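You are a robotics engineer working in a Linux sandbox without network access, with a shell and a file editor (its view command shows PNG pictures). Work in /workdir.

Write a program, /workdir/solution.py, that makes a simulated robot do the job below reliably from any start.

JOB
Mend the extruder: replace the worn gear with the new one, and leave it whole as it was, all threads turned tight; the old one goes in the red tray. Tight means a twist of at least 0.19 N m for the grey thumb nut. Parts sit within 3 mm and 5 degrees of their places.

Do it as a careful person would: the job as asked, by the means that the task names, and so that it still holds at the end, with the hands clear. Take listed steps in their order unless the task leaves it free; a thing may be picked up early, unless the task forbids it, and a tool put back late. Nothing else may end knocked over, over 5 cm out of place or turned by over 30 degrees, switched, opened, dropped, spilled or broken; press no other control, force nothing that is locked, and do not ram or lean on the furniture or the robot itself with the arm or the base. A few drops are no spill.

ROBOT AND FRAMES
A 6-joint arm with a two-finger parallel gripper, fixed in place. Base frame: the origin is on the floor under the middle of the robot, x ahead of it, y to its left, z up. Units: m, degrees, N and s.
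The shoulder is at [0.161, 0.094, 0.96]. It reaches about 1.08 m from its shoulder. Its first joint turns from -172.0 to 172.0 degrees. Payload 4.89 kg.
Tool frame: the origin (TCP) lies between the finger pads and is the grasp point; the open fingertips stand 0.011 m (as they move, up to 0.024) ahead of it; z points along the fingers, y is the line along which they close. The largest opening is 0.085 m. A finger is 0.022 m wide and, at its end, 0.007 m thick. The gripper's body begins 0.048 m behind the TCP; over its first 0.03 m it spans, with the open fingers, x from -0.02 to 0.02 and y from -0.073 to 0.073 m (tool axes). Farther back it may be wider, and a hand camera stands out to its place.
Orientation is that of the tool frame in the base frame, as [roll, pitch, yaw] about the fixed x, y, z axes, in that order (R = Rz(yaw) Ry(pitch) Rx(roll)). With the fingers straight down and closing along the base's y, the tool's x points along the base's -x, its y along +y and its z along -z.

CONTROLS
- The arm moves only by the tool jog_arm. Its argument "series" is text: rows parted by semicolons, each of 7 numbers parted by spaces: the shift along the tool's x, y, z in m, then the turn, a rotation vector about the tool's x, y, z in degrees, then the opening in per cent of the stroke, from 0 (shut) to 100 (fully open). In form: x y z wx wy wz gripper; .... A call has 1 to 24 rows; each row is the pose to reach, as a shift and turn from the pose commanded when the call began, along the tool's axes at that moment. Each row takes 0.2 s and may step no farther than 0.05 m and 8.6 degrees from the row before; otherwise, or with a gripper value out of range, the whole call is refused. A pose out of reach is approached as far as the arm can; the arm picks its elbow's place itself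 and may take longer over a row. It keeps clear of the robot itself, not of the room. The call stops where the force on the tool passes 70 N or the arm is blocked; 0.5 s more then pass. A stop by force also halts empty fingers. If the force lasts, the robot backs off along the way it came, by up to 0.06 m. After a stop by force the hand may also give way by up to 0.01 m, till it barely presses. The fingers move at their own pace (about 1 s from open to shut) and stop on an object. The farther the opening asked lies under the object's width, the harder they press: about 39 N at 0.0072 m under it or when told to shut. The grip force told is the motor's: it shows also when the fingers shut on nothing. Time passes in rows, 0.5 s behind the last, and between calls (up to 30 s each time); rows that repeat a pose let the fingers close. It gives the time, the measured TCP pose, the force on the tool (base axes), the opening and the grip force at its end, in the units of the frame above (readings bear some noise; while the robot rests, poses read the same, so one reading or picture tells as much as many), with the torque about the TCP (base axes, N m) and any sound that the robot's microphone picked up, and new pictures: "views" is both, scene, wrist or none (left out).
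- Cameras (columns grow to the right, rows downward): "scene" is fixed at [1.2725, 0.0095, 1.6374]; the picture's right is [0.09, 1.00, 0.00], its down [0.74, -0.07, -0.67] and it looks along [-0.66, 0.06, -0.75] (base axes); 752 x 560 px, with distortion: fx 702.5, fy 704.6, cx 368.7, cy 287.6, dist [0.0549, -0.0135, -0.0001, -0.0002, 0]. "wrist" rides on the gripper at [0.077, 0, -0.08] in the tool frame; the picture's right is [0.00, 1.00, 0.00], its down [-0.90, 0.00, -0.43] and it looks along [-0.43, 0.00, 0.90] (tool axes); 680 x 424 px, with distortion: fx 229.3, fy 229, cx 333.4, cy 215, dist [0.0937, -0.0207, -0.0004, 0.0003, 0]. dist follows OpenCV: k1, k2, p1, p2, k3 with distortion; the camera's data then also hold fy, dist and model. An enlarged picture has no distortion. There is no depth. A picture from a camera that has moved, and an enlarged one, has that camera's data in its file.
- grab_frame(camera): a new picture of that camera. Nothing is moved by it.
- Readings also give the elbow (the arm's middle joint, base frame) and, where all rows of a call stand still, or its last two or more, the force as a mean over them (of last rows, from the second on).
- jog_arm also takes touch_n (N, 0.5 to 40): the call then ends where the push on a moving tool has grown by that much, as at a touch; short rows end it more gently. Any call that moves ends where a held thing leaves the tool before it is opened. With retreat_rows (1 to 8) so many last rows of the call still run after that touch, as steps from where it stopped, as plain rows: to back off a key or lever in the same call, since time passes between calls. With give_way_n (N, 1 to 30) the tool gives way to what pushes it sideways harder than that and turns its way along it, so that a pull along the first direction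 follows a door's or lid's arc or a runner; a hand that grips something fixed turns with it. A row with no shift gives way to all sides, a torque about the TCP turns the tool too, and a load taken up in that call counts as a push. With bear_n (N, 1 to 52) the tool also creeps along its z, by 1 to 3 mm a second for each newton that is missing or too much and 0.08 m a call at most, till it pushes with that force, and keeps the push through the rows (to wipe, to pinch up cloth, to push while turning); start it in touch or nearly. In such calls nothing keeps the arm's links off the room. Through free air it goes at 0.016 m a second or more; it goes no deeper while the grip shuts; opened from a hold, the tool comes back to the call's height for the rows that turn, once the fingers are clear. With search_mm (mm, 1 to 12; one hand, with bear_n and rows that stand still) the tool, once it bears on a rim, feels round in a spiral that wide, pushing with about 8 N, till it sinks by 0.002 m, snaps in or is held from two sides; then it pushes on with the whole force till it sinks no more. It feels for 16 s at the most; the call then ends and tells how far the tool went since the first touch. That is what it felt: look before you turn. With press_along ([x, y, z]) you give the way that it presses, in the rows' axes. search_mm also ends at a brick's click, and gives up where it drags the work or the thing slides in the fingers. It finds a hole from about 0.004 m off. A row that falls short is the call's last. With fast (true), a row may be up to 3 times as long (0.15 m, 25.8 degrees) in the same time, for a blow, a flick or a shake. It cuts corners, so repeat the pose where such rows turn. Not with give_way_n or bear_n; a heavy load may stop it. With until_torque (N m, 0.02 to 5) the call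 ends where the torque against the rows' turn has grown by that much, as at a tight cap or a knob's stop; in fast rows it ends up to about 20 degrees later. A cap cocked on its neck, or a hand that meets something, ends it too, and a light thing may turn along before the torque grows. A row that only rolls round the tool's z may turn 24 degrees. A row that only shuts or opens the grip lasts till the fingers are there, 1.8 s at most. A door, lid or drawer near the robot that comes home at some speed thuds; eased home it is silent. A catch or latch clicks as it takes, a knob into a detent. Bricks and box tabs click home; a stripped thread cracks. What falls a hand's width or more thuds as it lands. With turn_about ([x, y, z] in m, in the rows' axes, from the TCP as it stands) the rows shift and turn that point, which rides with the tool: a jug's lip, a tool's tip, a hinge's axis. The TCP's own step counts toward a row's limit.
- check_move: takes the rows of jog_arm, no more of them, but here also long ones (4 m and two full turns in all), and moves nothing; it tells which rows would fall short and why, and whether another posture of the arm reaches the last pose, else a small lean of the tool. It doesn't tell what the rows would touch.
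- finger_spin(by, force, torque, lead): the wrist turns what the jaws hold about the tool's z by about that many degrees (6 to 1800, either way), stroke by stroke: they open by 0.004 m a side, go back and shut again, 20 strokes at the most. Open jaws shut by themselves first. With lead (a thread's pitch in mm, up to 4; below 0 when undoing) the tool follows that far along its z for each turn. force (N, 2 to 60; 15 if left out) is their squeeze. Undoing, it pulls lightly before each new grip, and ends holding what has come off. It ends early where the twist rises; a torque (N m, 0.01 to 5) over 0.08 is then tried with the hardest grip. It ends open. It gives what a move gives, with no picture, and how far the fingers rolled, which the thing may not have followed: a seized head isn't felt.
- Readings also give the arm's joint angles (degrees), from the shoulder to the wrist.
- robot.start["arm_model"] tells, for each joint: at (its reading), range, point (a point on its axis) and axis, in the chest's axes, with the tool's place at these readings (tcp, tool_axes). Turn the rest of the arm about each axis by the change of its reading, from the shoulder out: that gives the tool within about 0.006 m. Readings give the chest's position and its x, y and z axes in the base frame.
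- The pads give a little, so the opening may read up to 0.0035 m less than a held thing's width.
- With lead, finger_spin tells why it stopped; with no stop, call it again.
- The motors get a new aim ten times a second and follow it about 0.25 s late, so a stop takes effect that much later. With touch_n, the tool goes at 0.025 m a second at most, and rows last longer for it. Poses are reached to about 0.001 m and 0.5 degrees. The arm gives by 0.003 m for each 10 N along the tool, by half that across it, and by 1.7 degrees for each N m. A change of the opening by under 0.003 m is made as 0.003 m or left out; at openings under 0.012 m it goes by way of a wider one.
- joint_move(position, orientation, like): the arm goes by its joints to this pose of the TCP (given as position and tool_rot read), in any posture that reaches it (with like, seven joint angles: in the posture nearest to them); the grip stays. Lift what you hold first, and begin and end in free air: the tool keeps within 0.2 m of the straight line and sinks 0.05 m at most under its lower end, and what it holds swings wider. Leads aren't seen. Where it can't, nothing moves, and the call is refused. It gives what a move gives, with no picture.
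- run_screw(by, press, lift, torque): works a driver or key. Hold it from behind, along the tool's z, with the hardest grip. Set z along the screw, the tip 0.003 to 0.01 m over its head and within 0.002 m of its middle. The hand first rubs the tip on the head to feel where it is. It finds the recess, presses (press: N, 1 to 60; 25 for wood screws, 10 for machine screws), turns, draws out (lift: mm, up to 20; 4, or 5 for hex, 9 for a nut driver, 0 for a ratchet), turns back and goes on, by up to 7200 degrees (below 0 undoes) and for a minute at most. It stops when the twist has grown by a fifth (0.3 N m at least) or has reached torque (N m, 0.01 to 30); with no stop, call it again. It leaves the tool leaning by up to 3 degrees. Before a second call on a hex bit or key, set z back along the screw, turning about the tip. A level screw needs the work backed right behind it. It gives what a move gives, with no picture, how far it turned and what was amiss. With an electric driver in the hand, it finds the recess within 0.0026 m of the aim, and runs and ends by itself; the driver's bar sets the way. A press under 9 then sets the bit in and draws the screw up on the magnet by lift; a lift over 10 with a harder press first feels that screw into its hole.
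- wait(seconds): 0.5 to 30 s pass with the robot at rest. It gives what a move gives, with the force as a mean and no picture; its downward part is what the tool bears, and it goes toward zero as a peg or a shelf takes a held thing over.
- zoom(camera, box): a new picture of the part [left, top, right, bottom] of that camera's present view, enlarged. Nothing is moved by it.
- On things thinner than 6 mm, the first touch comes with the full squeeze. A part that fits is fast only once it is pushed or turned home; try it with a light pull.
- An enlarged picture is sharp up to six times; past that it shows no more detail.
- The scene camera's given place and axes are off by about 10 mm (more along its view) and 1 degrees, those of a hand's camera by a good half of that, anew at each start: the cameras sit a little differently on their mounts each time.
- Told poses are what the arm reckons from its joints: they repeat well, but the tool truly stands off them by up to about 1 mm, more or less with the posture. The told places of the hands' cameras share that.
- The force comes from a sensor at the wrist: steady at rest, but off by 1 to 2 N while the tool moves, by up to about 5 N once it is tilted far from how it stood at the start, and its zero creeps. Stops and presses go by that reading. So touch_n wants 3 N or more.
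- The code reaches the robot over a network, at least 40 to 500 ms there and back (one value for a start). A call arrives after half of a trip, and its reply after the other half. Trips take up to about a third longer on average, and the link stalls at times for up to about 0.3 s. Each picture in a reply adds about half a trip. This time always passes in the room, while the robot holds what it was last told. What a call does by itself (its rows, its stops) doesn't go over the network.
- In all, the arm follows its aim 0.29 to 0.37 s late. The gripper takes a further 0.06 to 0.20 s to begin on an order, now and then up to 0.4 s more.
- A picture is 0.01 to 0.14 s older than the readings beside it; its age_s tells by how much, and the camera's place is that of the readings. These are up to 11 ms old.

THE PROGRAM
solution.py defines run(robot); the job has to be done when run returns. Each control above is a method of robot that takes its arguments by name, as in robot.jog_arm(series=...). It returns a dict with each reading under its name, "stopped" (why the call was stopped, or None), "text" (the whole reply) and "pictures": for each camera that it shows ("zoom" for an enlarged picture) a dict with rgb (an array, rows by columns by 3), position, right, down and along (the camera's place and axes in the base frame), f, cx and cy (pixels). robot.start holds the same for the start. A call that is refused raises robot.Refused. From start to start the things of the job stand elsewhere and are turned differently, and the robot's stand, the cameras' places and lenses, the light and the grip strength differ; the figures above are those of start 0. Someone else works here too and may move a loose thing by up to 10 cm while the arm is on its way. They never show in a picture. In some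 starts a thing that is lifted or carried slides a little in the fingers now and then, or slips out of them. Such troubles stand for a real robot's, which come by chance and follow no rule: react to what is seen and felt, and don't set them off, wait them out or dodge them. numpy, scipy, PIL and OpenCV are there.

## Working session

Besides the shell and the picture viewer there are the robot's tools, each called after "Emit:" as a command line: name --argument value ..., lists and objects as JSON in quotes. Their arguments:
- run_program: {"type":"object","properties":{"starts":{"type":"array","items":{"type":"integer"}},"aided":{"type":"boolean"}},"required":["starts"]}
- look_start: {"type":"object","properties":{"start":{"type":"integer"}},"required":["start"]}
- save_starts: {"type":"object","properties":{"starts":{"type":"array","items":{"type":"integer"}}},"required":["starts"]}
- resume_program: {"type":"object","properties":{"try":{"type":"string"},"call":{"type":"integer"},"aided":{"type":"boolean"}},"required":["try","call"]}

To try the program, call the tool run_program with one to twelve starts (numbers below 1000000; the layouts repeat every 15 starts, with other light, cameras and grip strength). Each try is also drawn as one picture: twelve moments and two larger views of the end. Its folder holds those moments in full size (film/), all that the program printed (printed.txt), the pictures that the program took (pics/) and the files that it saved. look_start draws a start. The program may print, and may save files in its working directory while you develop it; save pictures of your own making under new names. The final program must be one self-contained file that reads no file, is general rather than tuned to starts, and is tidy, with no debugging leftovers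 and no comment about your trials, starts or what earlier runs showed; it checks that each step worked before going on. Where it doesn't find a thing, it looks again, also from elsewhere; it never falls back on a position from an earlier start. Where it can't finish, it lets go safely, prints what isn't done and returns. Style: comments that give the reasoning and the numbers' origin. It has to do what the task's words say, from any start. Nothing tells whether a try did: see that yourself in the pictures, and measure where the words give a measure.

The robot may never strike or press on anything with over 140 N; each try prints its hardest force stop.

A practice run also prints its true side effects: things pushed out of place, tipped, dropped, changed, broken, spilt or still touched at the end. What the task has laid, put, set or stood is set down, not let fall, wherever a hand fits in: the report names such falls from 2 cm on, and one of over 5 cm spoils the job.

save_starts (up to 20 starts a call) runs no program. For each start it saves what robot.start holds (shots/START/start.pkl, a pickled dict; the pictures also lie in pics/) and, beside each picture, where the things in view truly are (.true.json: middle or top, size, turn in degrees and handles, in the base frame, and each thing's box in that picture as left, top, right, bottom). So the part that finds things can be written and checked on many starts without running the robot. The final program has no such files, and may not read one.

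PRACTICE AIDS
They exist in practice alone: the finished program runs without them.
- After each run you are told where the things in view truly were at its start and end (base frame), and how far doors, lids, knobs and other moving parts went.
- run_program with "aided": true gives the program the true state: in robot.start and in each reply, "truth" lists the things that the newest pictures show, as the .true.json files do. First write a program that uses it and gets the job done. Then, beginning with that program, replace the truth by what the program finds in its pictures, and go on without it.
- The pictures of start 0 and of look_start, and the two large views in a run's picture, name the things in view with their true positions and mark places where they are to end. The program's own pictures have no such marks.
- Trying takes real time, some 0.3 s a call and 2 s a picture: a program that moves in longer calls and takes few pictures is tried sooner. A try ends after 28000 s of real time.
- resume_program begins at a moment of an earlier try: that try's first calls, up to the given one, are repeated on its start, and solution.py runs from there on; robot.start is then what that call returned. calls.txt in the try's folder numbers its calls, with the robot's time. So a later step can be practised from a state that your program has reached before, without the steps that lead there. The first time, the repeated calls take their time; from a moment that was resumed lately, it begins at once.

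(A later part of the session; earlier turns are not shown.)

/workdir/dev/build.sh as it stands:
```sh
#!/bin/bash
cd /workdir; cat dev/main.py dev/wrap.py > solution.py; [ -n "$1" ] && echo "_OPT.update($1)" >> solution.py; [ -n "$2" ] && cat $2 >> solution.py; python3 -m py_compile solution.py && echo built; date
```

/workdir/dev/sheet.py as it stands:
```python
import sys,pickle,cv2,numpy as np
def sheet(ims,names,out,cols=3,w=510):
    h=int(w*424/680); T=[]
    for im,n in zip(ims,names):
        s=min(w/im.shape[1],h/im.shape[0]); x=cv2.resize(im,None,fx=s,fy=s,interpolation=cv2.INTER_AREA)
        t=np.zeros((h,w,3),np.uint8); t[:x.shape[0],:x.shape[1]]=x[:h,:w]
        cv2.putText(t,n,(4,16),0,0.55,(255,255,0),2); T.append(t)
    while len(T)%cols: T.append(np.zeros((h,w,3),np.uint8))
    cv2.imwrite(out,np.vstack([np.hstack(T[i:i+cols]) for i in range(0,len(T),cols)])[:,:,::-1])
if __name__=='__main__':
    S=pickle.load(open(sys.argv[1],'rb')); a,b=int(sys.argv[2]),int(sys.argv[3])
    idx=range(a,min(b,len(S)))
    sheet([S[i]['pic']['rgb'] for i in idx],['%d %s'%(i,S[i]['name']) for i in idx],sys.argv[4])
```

Emit:
run_program --starts '[331,332,334,337,339,340,341,343]' --aided true

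```text
start 331: the program ran to its end; ended at 1078 s after 580 calls; force stops 0; side effects: none; picture: runs/040_start331/film.png
truly, at the start (base frame, m): new gear middle [0.994, -0.259, 0.811], turned 173.0 degrees; ball bearing middle [0.92, -0.058, 0.884], turned -90.0 degrees; blue bridge middle [0.92, -0.05, 0.891], turned -90.0 degrees; grey thumb nut middle [0.92, 0.004, 0.902], turned -90.0 degrees; grey thumb nut middle [0.92, -0.104, 0.902], turned -90.0 degrees; worn gear middle [0.92, -0.058, 0.869], turned -90.0 degrees; tray top [0.89, -0.345, 0.804], turned -90.0 degrees; extruder middle [0.92, -0.05, 0.851], turned -90.0 degrees; red tray middle [0.89, -0.345, 0.81], turned -90.0 degrees
truly, at the end (base frame, m): new gear middle [0.92, -0.059, 0.869], turned -156.0 degrees; blue bridge middle [0.92, -0.051, 0.891], turned -89.0 degrees; grey thumb nut middle [0.919, 0.004, 0.902], turned 45.0 degrees; grey thumb nut middle [0.921, -0.104, 0.902], turned 46.0 degrees; worn gear middle [0.892, -0.341, 0.815], turned -97.0 degrees; tray top [0.89, -0.345, 0.804], turned -90.0 degrees; extruder middle [0.92, -0.05, 0.851], turned -89.0 degrees; red tray middle [0.89, -0.345, 0.81], turned -90.0 degrees; grey printed cover middle [1.075, 0.01, 0.815], turned -90.0 degrees; sanding block middle [1.09, -0.15, 0.815], turned -75.0 degrees
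truly, parts that move: brass insert of the orange mount slides from 0 (shut) to 10 (open) mm: 0 at the start, 0 to 0 on the way, 0 at the end; brass insert of the blue mount slides from 0 (shut) to 10 (open) mm: 0 at the start, 0 to 0 on the way, 0 at the end; kitchen scale tare button slides from 0 (shut) to 2 (open) mm: -0 at the start, -0 to -0 on the way, -0 at the end
#226 FLIPPED new gear [([0.811, -0.25, 0.811], 180)]
#226 new gear: (harness)
#270 new gear: it had to be turned over
#456 FLIPPED first thumb nut [([0.829, -0.111, 0.807], 180)]
#456 first thumb nut: (harness)
#482 first thumb nut: it lies upside down
#513 first thumb nut: it had to be turned over
#580 The new gear is in, both nuts are tight and the worn gear lies in the tray.
#580 END t=1078 calls=580

start 332: the program ran to its end; ended at 1363 s after 703 calls; force stops 0; side effects: none; picture: runs/040_start332/film.png
truly, at the start (base frame, m): new gear middle [0.766, -0.126, 0.811], turned -56.0 degrees; blue bridge middle [0.77, 0.05, 0.891], turned -90.0 degrees; grey thumb nut middle [0.77, 0.104, 0.902], turned -90.0 degrees; grey thumb nut middle [0.77, -0.004, 0.902], turned -90.0 degrees; worn gear middle [0.77, 0.042, 0.869], turned -90.0 degrees; tray top [0.74, -0.245, 0.804], turned -90.0 degrees; extruder middle [0.77, 0.05, 0.851], turned -90.0 degrees
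truly, at the end (base frame, m): new gear middle [0.771, 0.041, 0.869], turned -64.0 degrees; ball bearing middle [0.77, 0.042, 0.884], turned -75.0 degrees; blue bridge middle [0.771, 0.049, 0.891], turned -90.0 degrees; grey thumb nut middle [0.771, 0.104, 0.902], turned 71.0 degrees; grey thumb nut middle [0.77, -0.004, 0.902], turned 60.0 degrees; worn gear middle [0.746, -0.241, 0.815], turned -94.0 degrees; tray top [0.74, -0.245, 0.804], turned -90.0 degrees; extruder middle [0.77, 0.05, 0.851], turned -90.0 degrees; red tray middle [0.74, -0.245, 0.81], turned -90.0 degrees; grey printed cover middle [0.925, 0.11, 0.815], turned -90.0 degrees; sanding block middle [0.94, -0.05, 0.815], turned -75.0 degrees; extruder leaflet middle [0.742, 0.31, 0.8], turned -93.0 degrees
truly, parts that move: brass insert of the orange mount slides from 0 (shut) to 10 (open) mm: 0 at the start, 0 to 0 on the way, 0 at the end; brass insert of the blue mount slides from 0 (shut) to 10 (open) mm: 0 at the start, 0 to 0 on the way, 0 at the end; kitchen scale tare button slides from 0 (shut) to 2 (open) mm: -0 at the start, -0 to -0 on the way, -0 at the end
#231 FLIPPED new gear [([0.741, -0.111, 0.811], 180)]
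#231 new gear: (harness)
#279 new gear: it had to be turned over
#384 bridge: it slipped out of the fingers
#396 bridge: it lay where the fingers do not fit
#411 bridge: it lay where the fingers do not fit
#427 bridge: it lay where the fingers do not fit
#466 second thumb nut: it is not where it was
#577 FLIPPED first thumb nut [([0.68, -0.01, 0.807], 180)]
#577 first thumb nut: (harness)
#603 first thumb nut: it lies upside down
#634 first thumb nut: it had to be turned over
#703 The new gear is in, both nuts are tight and the worn gear lies in the tray.
#703 END t=1363 calls=703

start 334: the program ran to its end; ended at 1030 s after 578 calls; force stops 0; side effects: none; picture: runs/040_start334/film.png
truly, at the start (base frame, m): new gear middle [0.904, 0.149, 0.811], turned 43.0 degrees; blue bridge middle [0.87, 0.0, 0.891], turned -90.0 degrees; grey thumb nut middle [0.87, 0.054, 0.902], turned -90.0 degrees; grey thumb nut middle [0.87, -0.054, 0.902], turned -90.0 degrees; worn gear middle [0.87, -0.008, 0.869], turned -90.0 degrees; tray top [0.803, -0.161, 0.804], turned -85.0 degrees
truly, at the end (base frame, m): new gear middle [0.87, -0.009, 0.869], turned 95.0 degrees; ball bearing middle [0.87, -0.008, 0.884], turned -75.0 degrees; blue bridge middle [0.87, 0.0, 0.891], turned -90.0 degrees; grey thumb nut middle [0.871, 0.054, 0.902], turned 42.0 degrees; grey thumb nut middle [0.87, -0.054, 0.902], turned 29.0 degrees; worn gear middle [0.802, -0.162, 0.815], turned -87.0 degrees; tray top [0.803, -0.161, 0.804], turned -85.0 degrees; extruder middle [0.87, 0.0, 0.851], turned -90.0 degrees; red tray middle [0.803, -0.161, 0.81], turned -85.0 degrees; grey printed cover middle [1.025, 0.06, 0.815], turned -90.0 degrees; sanding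 block middle [1.04, -0.1, 0.815], turned -75.0 degrees
truly, parts that move: kitchen scale tare button slides from 0 (shut) to 2 (open) mm: -0 at the start, -0 to -0 on the way, -0 at the end; brass insert of the orange mount slides from 0 (shut) to 10 (open) mm: 0 at the start, 0 to 0 on the way, 0 at the end
#224 FLIPPED new gear [([0.85, -0.296, 0.811], 180)]
#224 new gear: (harness)
#270 new gear: it had to be turned over
#449 FLIPPED first thumb nut [([0.779, -0.06, 0.807], 180)]
#449 first thumb nut: (harness)
#481 first thumb nut: it lies upside down
#511 first thumb nut: it had to be turned over
#578 The new gear is in, both nuts are tight and the worn gear lies in the tray.
#578 END t=1030 calls=578

start 337: the program ran to its end; ended at 1345 s after 595 calls; force stops 0; side effects: none; picture: runs/040_start337/film.png
truly, at the start (base frame, m): new gear middle [0.95, -0.254, 0.811], turned 155.0 degrees; blue bridge middle [0.87, 0.05, 0.891], turned -90.0 degrees; grey thumb nut middle [0.87, 0.104, 0.902], turned -90.0 degrees; grey thumb nut middle [0.87, -0.004, 0.902], turned -90.0 degrees; worn gear middle [0.87, 0.042, 0.869], turned -90.0 degrees; tray top [0.819, -0.14, 0.804], turned -99.0 degrees; extruder middle [0.87, 0.05, 0.851], turned -90.0 degrees; red tray middle [0.819, -0.14, 0.81], turned -99.0 degrees
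truly, at the end (base frame, m): new gear middle [0.87, 0.042, 0.869], turned 176.0 degrees; ball bearing middle [0.871, 0.042, 0.884], turned -75.0 degrees; blue bridge middle [0.871, 0.05, 0.891], turned -90.0 degrees; grey thumb nut middle [0.871, 0.104, 0.902], turned 45.0 degrees; grey thumb nut middle [0.871, -0.004, 0.902], turned 20.0 degrees; worn gear middle [0.818, -0.14, 0.815], turned -85.0 degrees; tray top [0.819, -0.14, 0.804], turned -99.0 degrees; extruder middle [0.871, 0.05, 0.851], turned -90.0 degrees; red tray middle [0.819, -0.14, 0.81], turned -99.0 degrees; grey printed cover middle [1.025, 0.11, 0.815], turned -90.0 degrees; sanding block middle [1.04, -0.05, 0.815], turned -75.0 degrees
truly, parts that move: brass insert of the orange mount slides from 0 (shut) to 10 (open) mm: 0 at the start, 0 to 0 on the way, 0 at the end; kitchen scale tare button slides from 0 (shut) to 2 (open) mm: -0 at the start, -0 to -0 on the way, -0 at the end
#231 FLIPPED new gear [([0.806, -0.261, 0.811], 180)]
#231 new gear: (harness)
#275 new gear: it had to be turned over
#470 FLIPPED first thumb nut [([0.78, -0.009, 0.807], 180)]
#470 first thumb nut: (harness)
#494 first thumb nut: it lies upside down
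#524 first thumb nut: it had to be turned over
#595 The new gear is in, both nuts are tight and the worn gear lies in the tray.
#595 END t=1344 calls=595

start 339: the program ran to its end; ended at 1194 s after 649 calls; force stops 0; side effects: none; picture: runs/040_start339/film.png
truly, at the start (base frame, m): new gear middle [0.819, -0.116, 0.811], turned -86.0 degrees; blue bridge middle [0.92, 0.05, 0.891], turned -90.0 degrees; grey thumb nut middle [0.92, 0.104, 0.902], turned -90.0 degrees; grey thumb nut middle [0.92, -0.004, 0.902], turned -90.0 degrees; worn gear middle [0.92, 0.042, 0.869], turned -90.0 degrees; tray top [0.978, -0.181, 0.804], turned 180.0 degrees
truly, at the end (base frame, m): new gear middle [0.918, 0.043, 0.869], turned -37.0 degrees; ball bearing middle [0.918, 0.043, 0.884], turned -90.0 degrees; blue bridge middle [0.919, 0.051, 0.891], turned -89.0 degrees; grey thumb nut middle [0.918, 0.105, 0.902], turned 51.0 degrees; grey thumb nut middle [0.919, -0.003, 0.902], turned 25.0 degrees; worn gear middle [0.979, -0.179, 0.815], turned -86.0 degrees; tray top [0.978, -0.181, 0.804], turned 180.0 degrees; extruder middle [0.918, 0.051, 0.851], turned -89.0 degrees; red tray middle [0.978, -0.181, 0.81], turned 180.0 degrees; grey printed cover middle [1.075, 0.11, 0.815], turned -90.0 degrees; sanding block middle [1.09, -0.05, 0.815], turned -75.0 degrees
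truly, parts that move: kitchen scale tare button slides from 0 (shut) to 2 (open) mm: -0 at the start, -0 to -0 on the way, -0 at the end; brass insert of the blue mount slides from 0 (shut) to 10 (open) mm: 0 at the start, 0 to 0 on the way, 0 at the end; brass insert of the orange mount slides from 0 (shut) to 10 (open) mm: 0 at the start, 0 to 0 on the way, 0 at the end
#247 FLIPPED new gear [([0.83, -0.088, 0.811], 180)]
#247 new gear: (harness)
#295 new gear: it had to be turned over
#315 new gear: it is not where it was
#523 FLIPPED first thumb nut [([0.829, -0.008, 0.807], 180)]
#523 first thumb nut: (harness)
#551 first thumb nut: it lies upside down
#581 first thumb nut: it had to be turned over
#649 The new gear is in, both nuts are tight and the worn gear lies in the tray.
#649 END t=1194 calls=649

start 340: the program ran to its end; ended at 1175 s after 586 calls; force stops 0; side effects: none; picture: runs/040_start340/film.png
truly, at the start (base frame, m): new gear middle [0.903, -0.194, 0.811], turned -96.0 degrees; ball bearing middle [0.82, 0.042, 0.884], turned -90.0 degrees; blue bridge middle [0.82, 0.05, 0.891], turned -90.0 degrees; grey thumb nut middle [0.82, 0.104, 0.902], turned -90.0 degrees; grey thumb nut middle [0.82, -0.004, 0.902], turned -90.0 degrees; worn gear middle [0.82, 0.042, 0.869], turned -90.0 degrees; tray top [0.758, -0.119, 0.804], turned 151.0 degrees
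truly, at the end (base frame, m): new gear middle [0.82, 0.042, 0.869], turned -88.0 degrees; blue bridge middle [0.819, 0.05, 0.891], turned -90.0 degrees; grey thumb nut middle [0.82, 0.104, 0.902], turned 39.0 degrees; grey thumb nut middle [0.819, -0.004, 0.902], turned 25.0 degrees; worn gear middle [0.758, -0.119, 0.815], turned -85.0 degrees; tray top [0.758, -0.119, 0.804], turned 151.0 degrees; extruder middle [0.82, 0.05, 0.851], turned -90.0 degrees; red tray middle [0.758, -0.119, 0.81], turned 151.0 degrees; grey printed cover middle [0.975, 0.11, 0.815], turned -90.0 degrees; sanding block middle [0.99, -0.05, 0.815], turned -75.0 degrees
truly, parts that move: brass insert of the orange mount slides from 0 (shut) to 10 (open) mm: 0 at the start, 0 to 0 on the way, 0 at the end; kitchen scale tare button slides from 0 (shut) to 2 (open) mm: -0 at the start, -0 to -0 on the way, -0 at the end
#233 FLIPPED new gear [([0.717, -0.232, 0.811], 180)]
#233 new gear: (harness)
#279 new gear: it had to be turned over
#457 FLIPPED first thumb nut [([0.73, -0.008, 0.807], 180)]
#457 first thumb nut: (harness)
#485 first thumb nut: it lies upside down
#515 first thumb nut: it had to be turned over
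#586 The new gear is in, both nuts are tight and the worn gear lies in the tray.
#586 END t=1175 calls=586

start 341: the program ran to its end; ended at 1162 s after 606 calls; force stops 0; side effects: none; picture: runs/040_start341/film.png
truly, at the start (base frame, m): new gear middle [0.701, -0.126, 0.811], turned 30.0 degrees; blue bridge middle [0.77, 0.05, 0.891], turned -90.0 degrees; grey thumb nut middle [0.77, 0.104, 0.902], turned -90.0 degrees; grey thumb nut middle [0.77, -0.004, 0.902], turned -90.0 degrees; worn gear middle [0.77, 0.042, 0.869], turned -90.0 degrees; tray top [0.74, -0.245, 0.804], turned -90.0 degrees
truly, at the end (base frame, m): new gear middle [0.77, 0.041, 0.869], turned 54.0 degrees; blue bridge middle [0.77, 0.05, 0.891], turned -91.0 degrees; grey thumb nut middle [0.771, 0.104, 0.902], turned 41.0 degrees; grey thumb nut middle [0.769, -0.004, 0.902], turned 29.0 degrees; worn gear middle [0.739, -0.245, 0.815], turned -94.0 degrees; tray top [0.74, -0.245, 0.804], turned -90.0 degrees; extruder middle [0.77, 0.05, 0.851], turned -91.0 degrees; red tray middle [0.74, -0.245, 0.81], turned -90.0 degrees; grey printed cover middle [0.925, 0.11, 0.815], turned -90.0 degrees; sanding block middle [0.94, -0.05, 0.815], turned -75.0 degrees
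truly, parts that move: brass insert of the orange mount slides from 0 (shut) to 10 (open) mm: 0 at the start, 0 to 0 on the way, 0 at the end; brass insert of the blue mount slides from 0 (shut) to 10 (open) mm: 0 at the start, 0 to 0 on the way, 0 at the end; kitchen scale tare button slides from 0 (shut) to 2 (open) mm: -0 at the start, -0 to -0 on the way, -0 at the end
#231 FLIPPED new gear [([0.666, -0.14, 0.811], 180)]
#231 new gear: (harness)
#275 new gear: it had to be turned over
#475 FLIPPED first thumb nut [([0.68, -0.009, 0.807], 180)]
#475 first thumb nut: (harness)
#507 first thumb nut: it lies upside down
#538 first thumb nut: it had to be turned over
#606 The new gear is in, both nuts are tight and the worn gear lies in the tray.
#606 END t=1162 calls=606

start 343: the program ran to its end; ended at 1225 s after 704 calls; force stops 0; side effects: none; picture: runs/040_start343/film.png
truly, at the start (base frame, m): new gear middle [0.88, -0.157, 0.811], turned -90.0 degrees; blue bridge middle [0.92, 0.0, 0.891], turned -90.0 degrees; grey thumb nut middle [0.92, 0.054, 0.902], turned -90.0 degrees; grey thumb nut middle [0.92, -0.054, 0.902], turned -90.0 degrees; worn gear middle [0.92, -0.008, 0.869], turned -90.0 degrees; tray top [0.957, -0.265, 0.804], turned -3.0 degrees
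truly, at the end (base frame, m): new gear middle [0.921, -0.008, 0.869], turned -63.0 degrees; blue bridge middle [0.921, 0.0, 0.891], turned -90.0 degrees; grey thumb nut middle [0.92, 0.054, 0.902], turned 113.0 degrees; grey thumb nut middle [0.921, -0.054, 0.902], turned 26.0 degrees; worn gear middle [0.959, -0.265, 0.815], turned -91.0 degrees; tray top [0.957, -0.265, 0.804], turned -3.0 degrees; extruder middle [0.921, 0.0, 0.851], turned -90.0 degrees; red tray middle [0.957, -0.265, 0.81], turned -3.0 degrees; grey printed cover middle [1.075, 0.06, 0.815], turned -90.0 degrees; sanding block middle [1.09, -0.1, 0.815], turned -75.0 degrees; extruder leaflet middle [0.896, 0.267, 0.8], turned -94.0 degrees
truly, parts that move: brass insert of the orange mount slides from 0 (shut) to 10 (open) mm: 0 at the start, 0 to 0 on the way, 0 at the end; brass insert of the blue mount slides from 0 (shut) to 10 (open) mm: 0 at the start, 0 to 0 on the way, 0 at the end; kitchen scale tare button slides from 0 (shut) to 2 (open) mm: -0 at the start, -0 to -0 on the way, -0 at the end
#146 second thumb nut: it slipped out of the fingers
#261 FLIPPED new gear [([0.815, -0.269, 0.811], 180)]
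#261 new gear: (harness)
#305 new gear: it had to be turned over
#411 second thumb nut: it slipped out of the fingers
#435 second thumb nut: it lies upside down
#465 second thumb nut: it had to be turned over
#567 FLIPPED first thumb nut [([0.83, -0.058, 0.807], 180)]
#567 first thumb nut: (harness)
#599 first thumb nut: it lies upside down
#630 first thumb nut: it had to be turned over
#704 The new gear is in, both nuts are tight and the worn gear lies in the tray.
#704 END t=1225 calls=704
```

```bash
cd /workdir && sed -n '/> carry_out fit bridge/,/> carry_out fit second/p' runs/038_start300/trace.txt | grep "locate\|trace BRIDGE.*0.0095\|set_down\|best_grip" | cut -c1-190; python3 dev/ov.py 038_start300 264 275 338 348
```

```text
    > locate bridge BRIDGE [0.6954 -0.1224 0.8003 89.9125] ()  [#262 t=506]
     < trace BRIDGE [0.6932 -0.1219 0.8003 -90.0000] 0.0095 -> [0.6949 -0.1230 0.8003 -90.3009] q=(72, 12.0, 0.07) pic#264
    < locate  -> ([0.6949 -0.1230 0.8003 89.6991],view)
    < best_grip bridge [0.6949 -0.1230 0.8003 89.6991] view -> (-90.3009,0)
   > locate extruder DECK [0.8199 0.0490 0.8003 -90.0746]  [#276 t=533]
   < locate  -> ([0.8199 0.0490 0.8003 -90.1627],view)
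   < best_grip bridge [0.6959 -0.1230 0.8003 -90.1627] view -> (89.8373,0)
  > set_down [0.6959 -0.1230 0.8003 89.8373]  [#324 t=612]
    > locate bridge BRIDGE [0.6951 -0.1229 0.8003 -90.0000] ()  [#336 t=637]
     < trace BRIDGE [0.6956 -0.1224 0.8003 -90.0000] 0.0095 -> [0.6951 -0.1228 0.8003 -90.4392] q=(72, 12.0, 0.06) pic#338
    < locate  -> ([0.6951 -0.1228 0.8003 -90.4392],view)
    < best_grip bridge [0.6951 -0.1228 0.8003 -90.4392] view -> (-90.4392,0)
   > locate extruder DECK [0.8199 0.0490 0.8003 -90.1627]  [#349 t=662]
   < locate  -> ([0.8198 0.0490 0.8003 -90.1712],view)
```

View /workdir/pics/a.png

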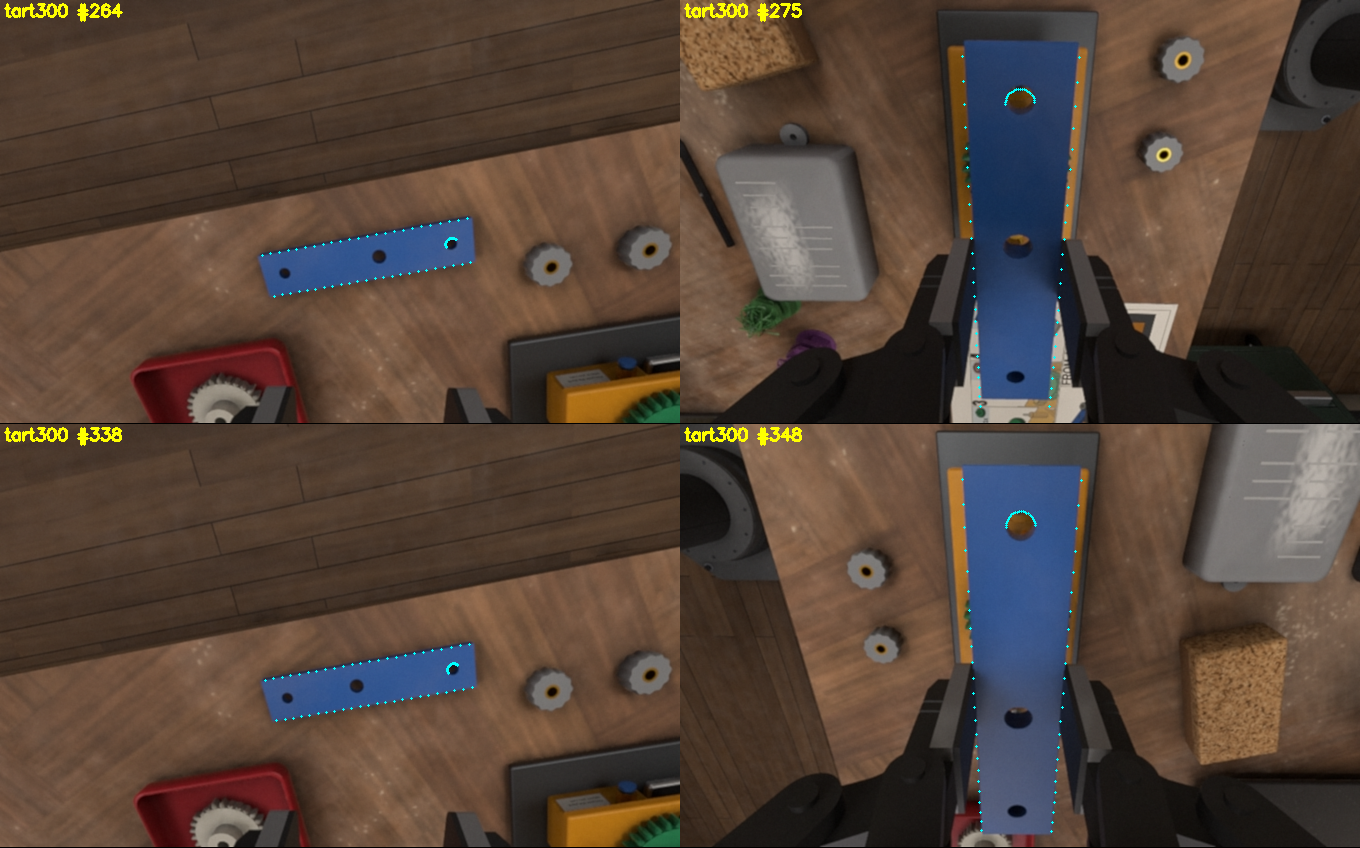

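```bash
cd /workdir && cp dev/main.py dev/main_v6.py; dev/build.sh "pdrop=0.3" dev/x_drop.py
```

```text
built
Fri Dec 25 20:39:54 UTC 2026
```

Emit:
run_program --starts '[360,361,362,363,364,365,366,367]' --aided true

```text
start 360: the program ran to its end; ended at 929 s after 412 calls; force stops 0; side effects: none; picture: runs/041_start360/film.png
truly, at the start (base frame, m): new gear middle [0.785, -0.1, 0.811], turned -34.0 degrees; ball bearing middle [0.82, 0.042, 0.884], turned -90.0 degrees; blue bridge middle [0.82, 0.05, 0.891], turned -90.0 degrees; grey thumb nut middle [0.82, 0.104, 0.902], turned -90.0 degrees; grey thumb nut middle [0.82, -0.004, 0.902], turned -90.0 degrees; worn gear middle [0.82, 0.042, 0.869], turned -90.0 degrees; tray top [0.79, -0.245, 0.804], turned -90.0 degrees; red tray middle [0.79, -0.245, 0.81], turned -90.0 degrees
truly, at the end (base frame, m): new gear middle [0.82, 0.042, 0.869], turned 4.0 degrees; ball bearing middle [0.784, -0.009, 0.813], turned -121.0 degrees; blue bridge middle [0.678, 0.015, 0.804], turned 90.0 degrees; grey thumb nut middle [0.721, 0.051, 0.807], turned 62.0 degrees; grey thumb nut middle [0.724, -0.007, 0.807], turned 59.0 degrees; worn gear middle [0.794, -0.241, 0.815], turned -93.0 degrees; tray top [0.79, -0.245, 0.804], turned -90.0 degrees; extruder middle [0.82, 0.05, 0.851], turned -90.0 degrees; red tray middle [0.79, -0.245, 0.81], turned -90.0 degrees; grey printed cover middle [0.975, 0.11, 0.815], turned -90.0 degrees; sanding block middle [0.99, -0.05, 0.815], turned -75.0 degrees
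truly, parts that move: kitchen scale tare button slides from 0 (shut) to 2 (open) mm: -0 at the start, -0 to -0 on the way, -0 at the end; brass insert of the orange mount slides from 0 (shut) to 10 (open) mm: 0 at the start, 0 to 0 on the way, 0 at the end; brass insert of the blue mount slides from 0 (shut) to 10 (open) mm: 0 at the start, 0 to 0 on the way, 0 at the end
#156 DROP park bridge f=0.81 [ 0.72  -0.089]
#157   fell bridge wrist [([0.74, -0.087, 0.804], 0, -81.0)]
#157 bridge: it slipped out of the fingers
#254 DROP fit ball bearing f=0.63 [ 0.778 -0.01 ]
#255   fell ball bearing wrist [([0.784, -0.009, 0.813], 180, -121.0)]
#255 ball bearing: it slipped out of the fingers
#268 ball bearing: it lay where the fingers do not fit
#282 ball bearing: it lay where the fingers do not fit
#296 ball bearing: it lay where the fingers do not fit
#310 ball bearing: it lay where the fingers do not fit
#324 ball bearing: it lay where the fingers do not fit
#338 ball bearing: it lay where the fingers do not fit
#352 ball bearing: it lay where the fingers do not fit
#366 ball bearing: it lay where the fingers do not fit
#380 ball bearing: it lay where the fingers do not fit
#394 ball bearing: it lay where the fingers do not fit
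#408 ball bearing: it lay where the fingers do not fit
#408 Stopped: the ball bearing keeps going wrong.
#412 Not done: fit the ball bearing, fit the bridge, fit the second thumb nut, fit the first thumb nut.
#412 END t=929 calls=412

start 361: the program ran to its end; ended at 860 s after 446 calls; force stops 0; side effects: none; picture: runs/041_start361/film.png
truly, at the start (base frame, m): new gear middle [0.994, -0.259, 0.811], turned 173.0 degrees; blue bridge middle [0.92, -0.05, 0.891], turned -90.0 degrees; grey thumb nut middle [0.92, 0.004, 0.902], turned -90.0 degrees; grey thumb nut middle [0.92, -0.104, 0.902], turned -90.0 degrees; worn gear middle [0.92, -0.058, 0.869], turned -90.0 degrees; tray top [0.89, -0.345, 0.804], turned -90.0 degrees
truly, at the end (base frame, m): new gear middle [0.906, -0.086, 0.874], turned 142.0 degrees; ball bearing middle [0.822, -0.215, 0.803], turned -108.0 degrees; blue bridge middle [0.803, 0.067, 0.804], turned -90.0 degrees; grey thumb nut middle [0.821, -0.049, 0.807], turned 57.0 degrees; grey thumb nut middle [0.821, -0.109, 0.807], turned 53.0 degrees; worn gear middle [0.893, -0.35, 0.815], turned -98.0 degrees; tray top [0.89, -0.345, 0.804], turned -90.0 degrees; extruder middle [0.921, -0.05, 0.851], turned -91.0 degrees; grey printed cover middle [1.075, 0.01, 0.815], turned -90.0 degrees; extruder leaflet middle [0.959, 0.274, 0.8], turned -93.0 degrees; purple misprint middle [1.11, 0.15, 0.818], turned -90.0 degrees; green misprint middle [1.13, 0.095, 0.817], turned -90.0 degrees; hex key middle [1.17, -0.01, 0.802], turned -85.0 degrees; sanding block middle [1.09, -0.15, 0.815], turned -75.0 degrees; scrap mill crank middle [1.23, 0.312, 0.935], turned to 0.0 degrees (shut 0.0, open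 360.0); brass insert of the orange mount middle [1.24, -0.02, 0.824], slid to 0.0 (shut 0.0, open 0.01)
truly, parts that move: brass insert of the orange mount slides from 0 (shut) to 10 (open) mm: 0 at the start, 0 to 0 on the way, 0 at the end; brass insert of the blue mount slides from 0 (shut) to 10 (open) mm: 0 at the start, 0 to 0 on the way, 0 at the end; kitchen scale tare button slides from 0 (shut) to 2 (open) mm: -0 at the start, -0 to -0 on the way, -0 at the end; scrap mill crank turns from 0 (shut) to 360 (open) degrees: 0 at the start, 0 to 0 on the way, 0 at the end
#176 DROP park ball bearing f=0.58 [ 0.863 -0.125]
#177   fell ball bearing wrist [([0.859, -0.125, 0.803], 0, -89.0)]
#177 ball bearing: it slipped out of the fingers
#192 ball bearing: the fingers met something
#209 ball bearing: it lay where the fingers do not fit
#270 DROP fit new gear f=0.99 [ 0.922 -0.06 ]
#271   fell new gear wrist [([0.906, -0.086, 0.874], 137, 142.0)]
#271 new gear: it slipped out of the fingers
#299 new gear: the place is out of reach
#314 new gear: the place is out of reach
#333 new gear: the place is out of reach
#348 new gear: the place is out of reach
#361 new gear: the place is out of reach
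#376 new gear: the place is out of reach
#387 new gear: the place is out of reach
#404 new gear: the place is out of reach
#415 new gear: the place is out of reach
#426 new gear: the place is out of reach
#443 new gear: the place is out of reach
#443 Stopped: the new gear keeps going wrong.
#446 Not done: fit the new gear, fit the ball bearing, fit the bridge, fit the second thumb nut, fit the first thumb nut.
#446 END t=860 calls=446

start 362: the program ran to its end; ended at 1365 s after 540 calls; force stops 0; side effects: fd nut1 on the floor; picture: runs/041_start362/film.png
truly, at the start (base frame, m): new gear middle [0.766, -0.126, 0.811], turned -56.0 degrees; blue bridge middle [0.77, 0.05, 0.891], turned -90.0 degrees; grey thumb nut middle [0.77, 0.104, 0.902], turned -90.0 degrees; grey thumb nut middle [0.77, -0.004, 0.902], turned -90.0 degrees; worn gear middle [0.77, 0.042, 0.869], turned -90.0 degrees; tray top [0.74, -0.245, 0.804], turned -90.0 degrees; extruder middle [0.77, 0.05, 0.851], turned -90.0 degrees; extruder leaflet middle [0.742, 0.31, 0.8], turned -93.0 degrees
truly, at the end (base frame, m): new gear middle [0.77, 0.042, 0.869], turned -37.0 degrees; blue bridge middle [0.77, 0.05, 0.892], turned -90.0 degrees; grey thumb nut middle [0.669, -0.008, 0.807], turned 59.0 degrees; worn gear middle [0.739, -0.245, 0.815], turned -94.0 degrees; tray top [0.74, -0.245, 0.804], turned -90.0 degrees; extruder middle [0.77, 0.05, 0.851], turned -90.0 degrees; grey printed cover middle [0.925, 0.11, 0.815], turned -90.0 degrees; extruder leaflet middle [0.742, 0.31, 0.8], turned -93.0 degrees; purple misprint middle [0.96, 0.25, 0.818], turned -90.0 degrees; green misprint middle [0.98, 0.195, 0.817], turned -90.0 degrees; hex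 key middle [1.02, 0.09, 0.802], turned -85.0 degrees; sanding block middle [0.94, -0.05, 0.815], turned -75.0 degrees; scrap mill crank middle [1.08, 0.412, 0.935], turned to 0.0 degrees (shut 0.0, open 360.0); brass insert of the orange mount middle [1.09, 0.08, 0.824], slid to 0.0 (shut 0.0, open 0.01); brass insert of the blue mount middle [1.11, 0.17, 0.824], slid to 0.0 (shut 0.0, open 0.01); orange printed mount middle [1.09, 0.08, 0.81], turned -90.0 degrees
truly, parts that move: brass insert of the orange mount slides from 0 (shut) to 10 (open) mm: 0 at the start, 0 to 0 on the way, 0 at the end; brass insert of the blue mount slides from 0 (shut) to 10 (open) mm: 0 at the start, 0 to 0 on the way, 0 at the end; kitchen scale tare button slides from 0 (shut) to 2 (open) mm: -0 at the start, -0 to -0 on the way, -0 at the end; scrap mill crank turns from 0 (shut) to 360 (open) degrees: 0 at the start, 0 to 0 on the way, 0 at the end; scrap mill drawer slides from 0 (shut) to 85 (open) mm: 0 at the start, 0 to 0 on the way, 0 at the end
#140 DROP park second thumb nut f=0.65 [ 0.705 -0.009]
#141   fell second thumb nut wrist [([0.694, -0.048, 0.807], 180, 111.0), ([0.669, -0.008, 0.807], 0, 59.0)]
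#141 second thumb nut: it slipped out of the fingers
#269 DROP fit ball bearing f=0.04 [0.674 0.109]
#270   fell ball bearing wrist [([0.673, 0.113, 0.803], 0, -81.0)]
#270 ball bearing: it slipped out of the fingers
#346 second thumb nut: it lies upside down
#376 second thumb nut: it had to be turned over
#396 DROP fit second thumb nut f=0.87 [0.758 0.098]
#397   fell second thumb nut wrist [([-0.39, -1.165, 0.013], 90, -16.0), ([0.669, -0.008, 0.807], 0, 59.0)]
#397 second thumb nut: it slipped out of the fingers
#537 Stopped: the second thumb nut is nowhere to be seen.
#540 Not done: fit the second thumb nut, fit the first thumb nut.
#540 END t=1364 calls=540

start 363: the program ran to its end; ended at 891 s after 501 calls; force stops 0; side effects: none; picture: runs/041_start363/film.png
truly, at the start (base frame, m): new gear middle [0.78, -0.29, 0.811], turned 104.0 degrees; ball bearing middle [0.82, -0.108, 0.884], turned -90.0 degrees; blue bridge middle [0.82, -0.1, 0.891], turned -90.0 degrees; grey thumb nut middle [0.82, -0.046, 0.902], turned -90.0 degrees; grey thumb nut middle [0.82, -0.154, 0.902], turned -90.0 degrees; worn gear middle [0.82, -0.108, 0.869], turned -90.0 degrees; tray top [0.79, -0.395, 0.804], turned -90.0 degrees
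truly, at the end (base frame, m): new gear middle [0.821, -0.108, 0.869], turned 149.0 degrees; ball bearing middle [0.821, -0.108, 0.884], turned -74.0 degrees; blue bridge middle [0.822, -0.1, 0.891], turned -90.0 degrees; grey thumb nut middle [0.821, -0.046, 0.902], turned 45.0 degrees; grey thumb nut middle [0.822, -0.154, 0.902], turned 40.0 degrees; worn gear middle [0.795, -0.39, 0.815], turned -88.0 degrees; tray top [0.79, -0.395, 0.804], turned -90.0 degrees; extruder middle [0.821, -0.1, 0.851], turned -90.0 degrees; grey printed cover middle [0.975, -0.04, 0.815], turned -90.0 degrees; red tray middle [0.79, -0.395, 0.81], turned -90.0 degrees; sanding block middle [0.99, -0.2, 0.815], turned -75.0 degrees; extruder leaflet middle [0.797, 0.18, 0.8], turned -92.0 degrees
truly, parts that move: kitchen scale tare button slides from 0 (shut) to 2 (open) mm: -0 at the start, -0 to -0 on the way, -0 at the end; scrap mill drawer slides from 0 (shut) to 85 (open) mm: 0 at the start, 0 to 0 on the way, 0 at the end; brass insert of the orange mount slides from 0 (shut) to 10 (open) mm: 0 at the start, 0 to 0 on the way, 0 at the end; brass insert of the blue mount slides from 0 (shut) to 10 (open) mm: 0 at the start, 0 to 0 on the way, 0 at the end
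#178 DROP park ball bearing f=0.72 [ 0.748 -0.058]
#179   fell ball bearing wrist [([0.748, -0.051, 0.803], 0, -89.0)]
#179 ball bearing: it slipped out of the fingers
#195 ball bearing: it lay where the fingers do not fit
#260 DROP fit new gear f=0.51 [ 0.801 -0.196]
#261   fell new gear wrist [([0.801, -0.203, 0.817], 13, 92.0)]
#261 new gear: it slipped out of the fingers
#283 new gear: it lay where the fingers do not fit
#501 The new gear is in, both nuts are tight and the worn gear lies in the tray.
#501 END t=891 calls=501

start 364: the program ran to its end; ended at 858 s after 475 calls; force stops 0; side effects: none; picture: runs/041_start364/film.png
truly, at the start (base frame, m): new gear middle [0.904, 0.149, 0.811], turned 43.0 degrees; blue bridge middle [0.87, 0.0, 0.891], turned -90.0 degrees; grey thumb nut middle [0.87, 0.054, 0.902], turned -90.0 degrees; grey thumb nut middle [0.87, -0.054, 0.902], turned -90.0 degrees; worn gear middle [0.87, -0.008, 0.869], turned -90.0 degrees; tray top [0.803, -0.161, 0.804], turned -85.0 degrees; red tray middle [0.803, -0.161, 0.81], turned -85.0 degrees; extruder middle [0.87, 0.0, 0.851], turned -90.0 degrees
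truly, at the end (base frame, m): new gear middle [0.873, -0.009, 0.869], turned 98.0 degrees; ball bearing middle [0.872, -0.008, 0.884], turned -76.0 degrees; blue bridge middle [0.873, 0.0, 0.891], turned -89.0 degrees; grey thumb nut middle [0.871, 0.053, 0.902], turned 57.0 degrees; grey thumb nut middle [0.873, -0.055, 0.902], turned 42.0 degrees; worn gear middle [0.802, -0.161, 0.815], turned -87.0 degrees; tray top [0.803, -0.161, 0.804], turned -85.0 degrees; extruder middle [0.872, -0.001, 0.851], turned -89.0 degrees; red tray middle [0.803, -0.161, 0.81], turned -85.0 degrees; grey printed cover middle [1.025, 0.06, 0.815], turned -90.0 degrees; sanding block middle [1.04, -0.1, 0.815], turned -75.0 degrees
truly, parts that move: brass insert of the orange mount slides from 0 (shut) to 10 (open) mm: 0 at the start, 0 to 0 on the way, 0 at the end; kitchen scale tare button slides from 0 (shut) to 2 (open) mm: -0 at the start, -0 to -0 on the way, -0 at the end; brass insert of the blue mount slides from 0 (shut) to 10 (open) mm: 0 at the start, 0 to 0 on the way, 0 at the end
#88 DROP park first thumb nut f=0.00 [ 0.87  -0.054]
#89   fell first thumb nut wrist [([0.87, 0.054, 0.902], 0, -90.0), ([0.87, -0.054, 0.908], 0, -148.0)]
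#89 first thumb nut: it slipped out of the fingers
#290 DROP fit bridge f=0.64 [0.821 0.031]
#291   fell bridge wrist [([0.803, 0.023, 0.804], 0, 86.0)]
#291 bridge: it slipped out of the fingers
#305 bridge: it lay where the fingers do not fit
#321 bridge: it lay where the fingers do not fit
#475 The new gear is in, both nuts are tight and the worn gear lies in the tray.
#475 END t=858 calls=475

start 365: the program ran to its end; ended at 1309 s after 754 calls; force stops 0; side effects: none; picture: runs/041_start365/film.png
truly, at the start (base frame, m): new gear middle [0.841, -0.196, 0.811], turned -35.0 degrees; ball bearing middle [0.82, -0.058, 0.884], turned -90.0 degrees; blue bridge middle [0.82, -0.05, 0.891], turned -90.0 degrees; grey thumb nut middle [0.82, 0.004, 0.902], turned -90.0 degrees; grey thumb nut middle [0.82, -0.104, 0.902], turned -90.0 degrees; worn gear middle [0.82, -0.058, 0.869], turned -90.0 degrees; tray top [0.79, -0.345, 0.804], turned -90.0 degrees; extruder middle [0.82, -0.05, 0.851], turned -90.0 degrees; red tray middle [0.79, -0.345, 0.81], turned -90.0 degrees
truly, at the end (base frame, m): new gear middle [0.819, -0.057, 0.869], turned -78.0 degrees; blue bridge middle [0.819, -0.05, 0.891], turned -90.0 degrees; grey thumb nut middle [0.82, 0.005, 0.902], turned 148.0 degrees; grey thumb nut middle [0.82, -0.103, 0.902], turned 59.0 degrees; worn gear middle [0.784, -0.35, 0.815], turned -86.0 degrees; tray top [0.79, -0.345, 0.804], turned -90.0 degrees; extruder middle [0.82, -0.049, 0.851], turned -90.0 degrees; red tray middle [0.79, -0.345, 0.81], turned -90.0 degrees; grey printed cover middle [0.975, 0.01, 0.815], turned -90.0 degrees; sanding block middle [0.99, -0.15, 0.815], turned -75.0 degrees
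truly, parts that move: brass insert of the orange mount slides from 0 (shut) to 10 (open) mm: 0 at the start, 0 to 0 on the way, 0 at the end; kitchen scale tare button slides from 0 (shut) to 2 (open) mm: -0 at the start, -0 to -0 on the way, -0 at the end; brass insert of the blue mount slides from 0 (shut) to 10 (open) mm: 0 at the start, 0 to 0 on the way, 0 at the end; scrap mill crank turns from 0 (shut) to 360 (open) degrees: 0 at the start, 0 to 0 on the way, 0 at the end
#138 DROP park second thumb nut f=1.00 [ 0.72  -0.048]
#139   fell second thumb nut wrist [([0.757, -0.043, 0.807], 180, -18.0), ([0.721, -0.108, 0.807], 0, 53.0)]
#139 second thumb nut: it slipped out of the fingers
#156 second thumb nut: it lay where the fingers do not fit
#195 DROP park bridge f=0.70 [ 0.737 -0.003]
#197   fell bridge unseen
#197 bridge: it slipped out of the fingers
#213 bridge: it lay where the fingers do not fit
#231 bridge: it lay where the fingers do not fit
#278 DROP park ball bearing f=0.14 [ 0.805 -0.058]
#280   fell ball bearing unseen
#280 ball bearing: it slipped out of the fingers
#296 ball bearing: it lay where the fingers do not fit
#364 new gear: it met something too early
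#417 DROP fit bridge f=0.23 [ 0.725 -0.228]
#418   fell bridge wrist [([0.718, -0.228, 0.812], 9, -115.0)]
#418 bridge: it slipped out of the fingers
#464 DROP fit second thumb nut f=1.00 [0.82  0.004]
#465   fell second thumb nut wrist [([0.82, 0.004, 0.903], 180, -13.0), ([0.722, -0.12, 0.807], 0, 65.0)]
#465 second thumb nut: it slipped out of the fingers
#513 second thumb nut: it has slid in the fingers
#529 second thumb nut: it slipped out of the fingers
#571 second thumb nut: it stood on its rim
#595 second thumb nut: it lies upside down
#626 second thumb nut: it had to be turned over
#754 The new gear is in, both nuts are tight and the worn gear lies in the tray.
#754 END t=1309 calls=754

start 366: the program ran to its end; ended at 646 s after 374 calls; force stops 0; side effects: none; picture: runs/041_start366/film.png
truly, at the start (base frame, m): new gear middle [0.764, -0.165, 0.811], turned -117.0 degrees; blue bridge middle [0.82, 0.0, 0.891], turned -90.0 degrees; grey thumb nut middle [0.82, 0.054, 0.902], turned -90.0 degrees; grey thumb nut middle [0.82, -0.054, 0.902], turned -90.0 degrees; worn gear middle [0.82, -0.008, 0.869], turned -90.0 degrees; tray top [0.79, -0.295, 0.804], turned -90.0 degrees; red tray middle [0.79, -0.295, 0.81], turned -90.0 degrees
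truly, at the end (base frame, m): new gear middle [0.821, -0.008, 0.869], turned -115.0 degrees; ball bearing middle [0.721, 0.057, 0.811], turned -172.0 degrees; blue bridge middle [0.691, -0.171, 0.804], turned 89.0 degrees; grey thumb nut middle [0.721, -0.01, 0.807], turned 60.0 degrees; grey thumb nut middle [0.72, -0.07, 0.807], turned -154.0 degrees; worn gear middle [0.788, -0.296, 0.815], turned -97.0 degrees; tray top [0.79, -0.295, 0.804], turned -90.0 degrees; extruder leaflet middle [0.78, 0.279, 0.8], turned -94.0 degrees; extruder middle [0.821, 0.0, 0.851], turned -90.0 degrees; grey printed cover middle [0.975, 0.06, 0.815], turned -90.0 degrees; purple misprint middle [1.01, 0.2, 0.818], turned -90.0 degrees; green misprint middle [1.03, 0.145, 0.817], turned -90.0 degrees; hex key middle [1.07, 0.04, 0.802], turned -85.0 degrees; scrap mill crank middle [1.13, 0.363, 0.935], turned to 0.0 degrees (shut 0.0, open 360.0); sanding block middle [0.99, -0.1, 0.815], turned -75.0 degrees
truly, parts that move: brass insert of the blue mount slides from 0 (shut) to 10 (open) mm: 0 at the start, 0 to 0 on the way, 0 at the end; kitchen scale tare button slides from 0 (shut) to 2 (open) mm: -0 at the start, -0 to -0 on the way, -0 at the end; brass insert of the orange mount slides from 0 (shut) to 10 (open) mm: 0 at the start, 0 to 0 on the way, 0 at the end; scrap mill crank turns from 0 (shut) to 360 (open) degrees: 0 at the start, 0 to 0 on the way, 0 at the end
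#88 DROP park first thumb nut f=1.00 [ 0.72  -0.058]
#89   fell first thumb nut wrist [([0.82, 0.054, 0.902], 0, -90.0), ([0.746, -0.011, 0.807], 0, -149.0)]
#89 first thumb nut: it slipped out of the fingers
#106 first thumb nut: it lay where the fingers do not fit
#201 DROP park bridge f=0.00 [0.821 0.   ]
#202   fell bridge wrist [([0.821, 0.0, 0.892], 0, -90.0)]
#202 bridge: it slipped out of the fingers
#284 DROP fit new gear f=0.04 [ 0.766 -0.159]
#285   fell new gear wrist [([0.765, -0.158, 0.811], 0, -127.0)]
#285 new gear: it slipped out of the fingers
#336 DROP fit ball bearing f=0.00 [0.722 0.051]
#337   fell ball bearing wrist [([0.721, 0.057, 0.811], 90, -172.0)]
#337 ball bearing: it slipped out of the fingers
#371 Stopped: the ball bearing is nowhere to be seen.
#374 Not done: fit the ball bearing, fit the bridge, fit the second thumb nut, fit the first thumb nut.
#374 END t=646 calls=374

start 367: the program ran to its end; ended at 491 s after 261 calls; force stops 0; side effects: none; picture: runs/041_start367/film.png
truly, at the start (base frame, m): new gear middle [0.95, -0.254, 0.811], turned 155.0 degrees; blue bridge middle [0.87, 0.05, 0.891], turned -90.0 degrees; grey thumb nut middle [0.87, 0.104, 0.902], turned -90.0 degrees; grey thumb nut middle [0.87, -0.004, 0.902], turned -90.0 degrees; worn gear middle [0.87, 0.042, 0.869], turned -90.0 degrees; tray top [0.819, -0.14, 0.804], turned -99.0 degrees
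truly, at the end (base frame, m): new gear middle [0.95, -0.254, 0.811], turned 155.0 degrees; ball bearing middle [0.87, 0.042, 0.884], turned -90.0 degrees; blue bridge middle [0.794, 0.091, 0.814], turned -88.0 degrees; grey thumb nut middle [0.77, 0.051, 0.807], turned 64.0 degrees; grey thumb nut middle [0.769, -0.008, 0.807], turned 58.0 degrees; worn gear middle [0.87, 0.042, 0.869], turned -90.0 degrees; tray top [0.819, -0.14, 0.804], turned -99.0 degrees; extruder middle [0.87, 0.05, 0.851], turned -90.0 degrees; grey printed cover middle [1.025, 0.11, 0.815], turned -90.0 degrees; extruder leaflet middle [0.884, 0.373, 0.8], turned -84.0 degrees; purple misprint middle [1.06, 0.25, 0.818], turned -90.0 degrees; red tray middle [0.819, -0.14, 0.81], turned -99.0 degrees; green misprint middle [1.08, 0.195, 0.817], turned -90.0 degrees; sanding block middle [1.04, -0.05, 0.815], turned -75.0 degrees; hex key middle [1.12, 0.09, 0.802], turned -85.0 degrees
truly, parts that move: brass insert of the orange mount slides from 0 (shut) to 10 (open) mm: 0 at the start, 0 to 0 on the way, 0 at the end; kitchen scale tare button slides from 0 (shut) to 2 (open) mm: -0 at the start, -0 to -0 on the way, -0 at the end; scrap mill crank turns from 0 (shut) to 360 (open) degrees: 0 at the start, 0 to 0 on the way, 0 at the end; brass insert of the blue mount slides from 0 (shut) to 10 (open) mm: 0 at the start, 0 to 0 on the way, 0 at the end; scrap mill drawer slides from 0 (shut) to 85 (open) mm: 0 at the start, 0 to 0 on the way, 0 at the end
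#158 DROP park bridge f=0.41 [0.822 0.094]
#159   fell bridge wrist [([0.794, 0.091, 0.814], 90, -88.0)]
#159 bridge: it slipped out of the fingers
#258 Stopped: the bridge is nowhere to be seen.
#261 Not done: park the bridge, park the ball bearing, discard the worn gear, fit the new gear, fit the ball bearing, fit the bridge, fit the second thumb nut, fit the first thumb nut.
#261 END t=491 calls=261
```

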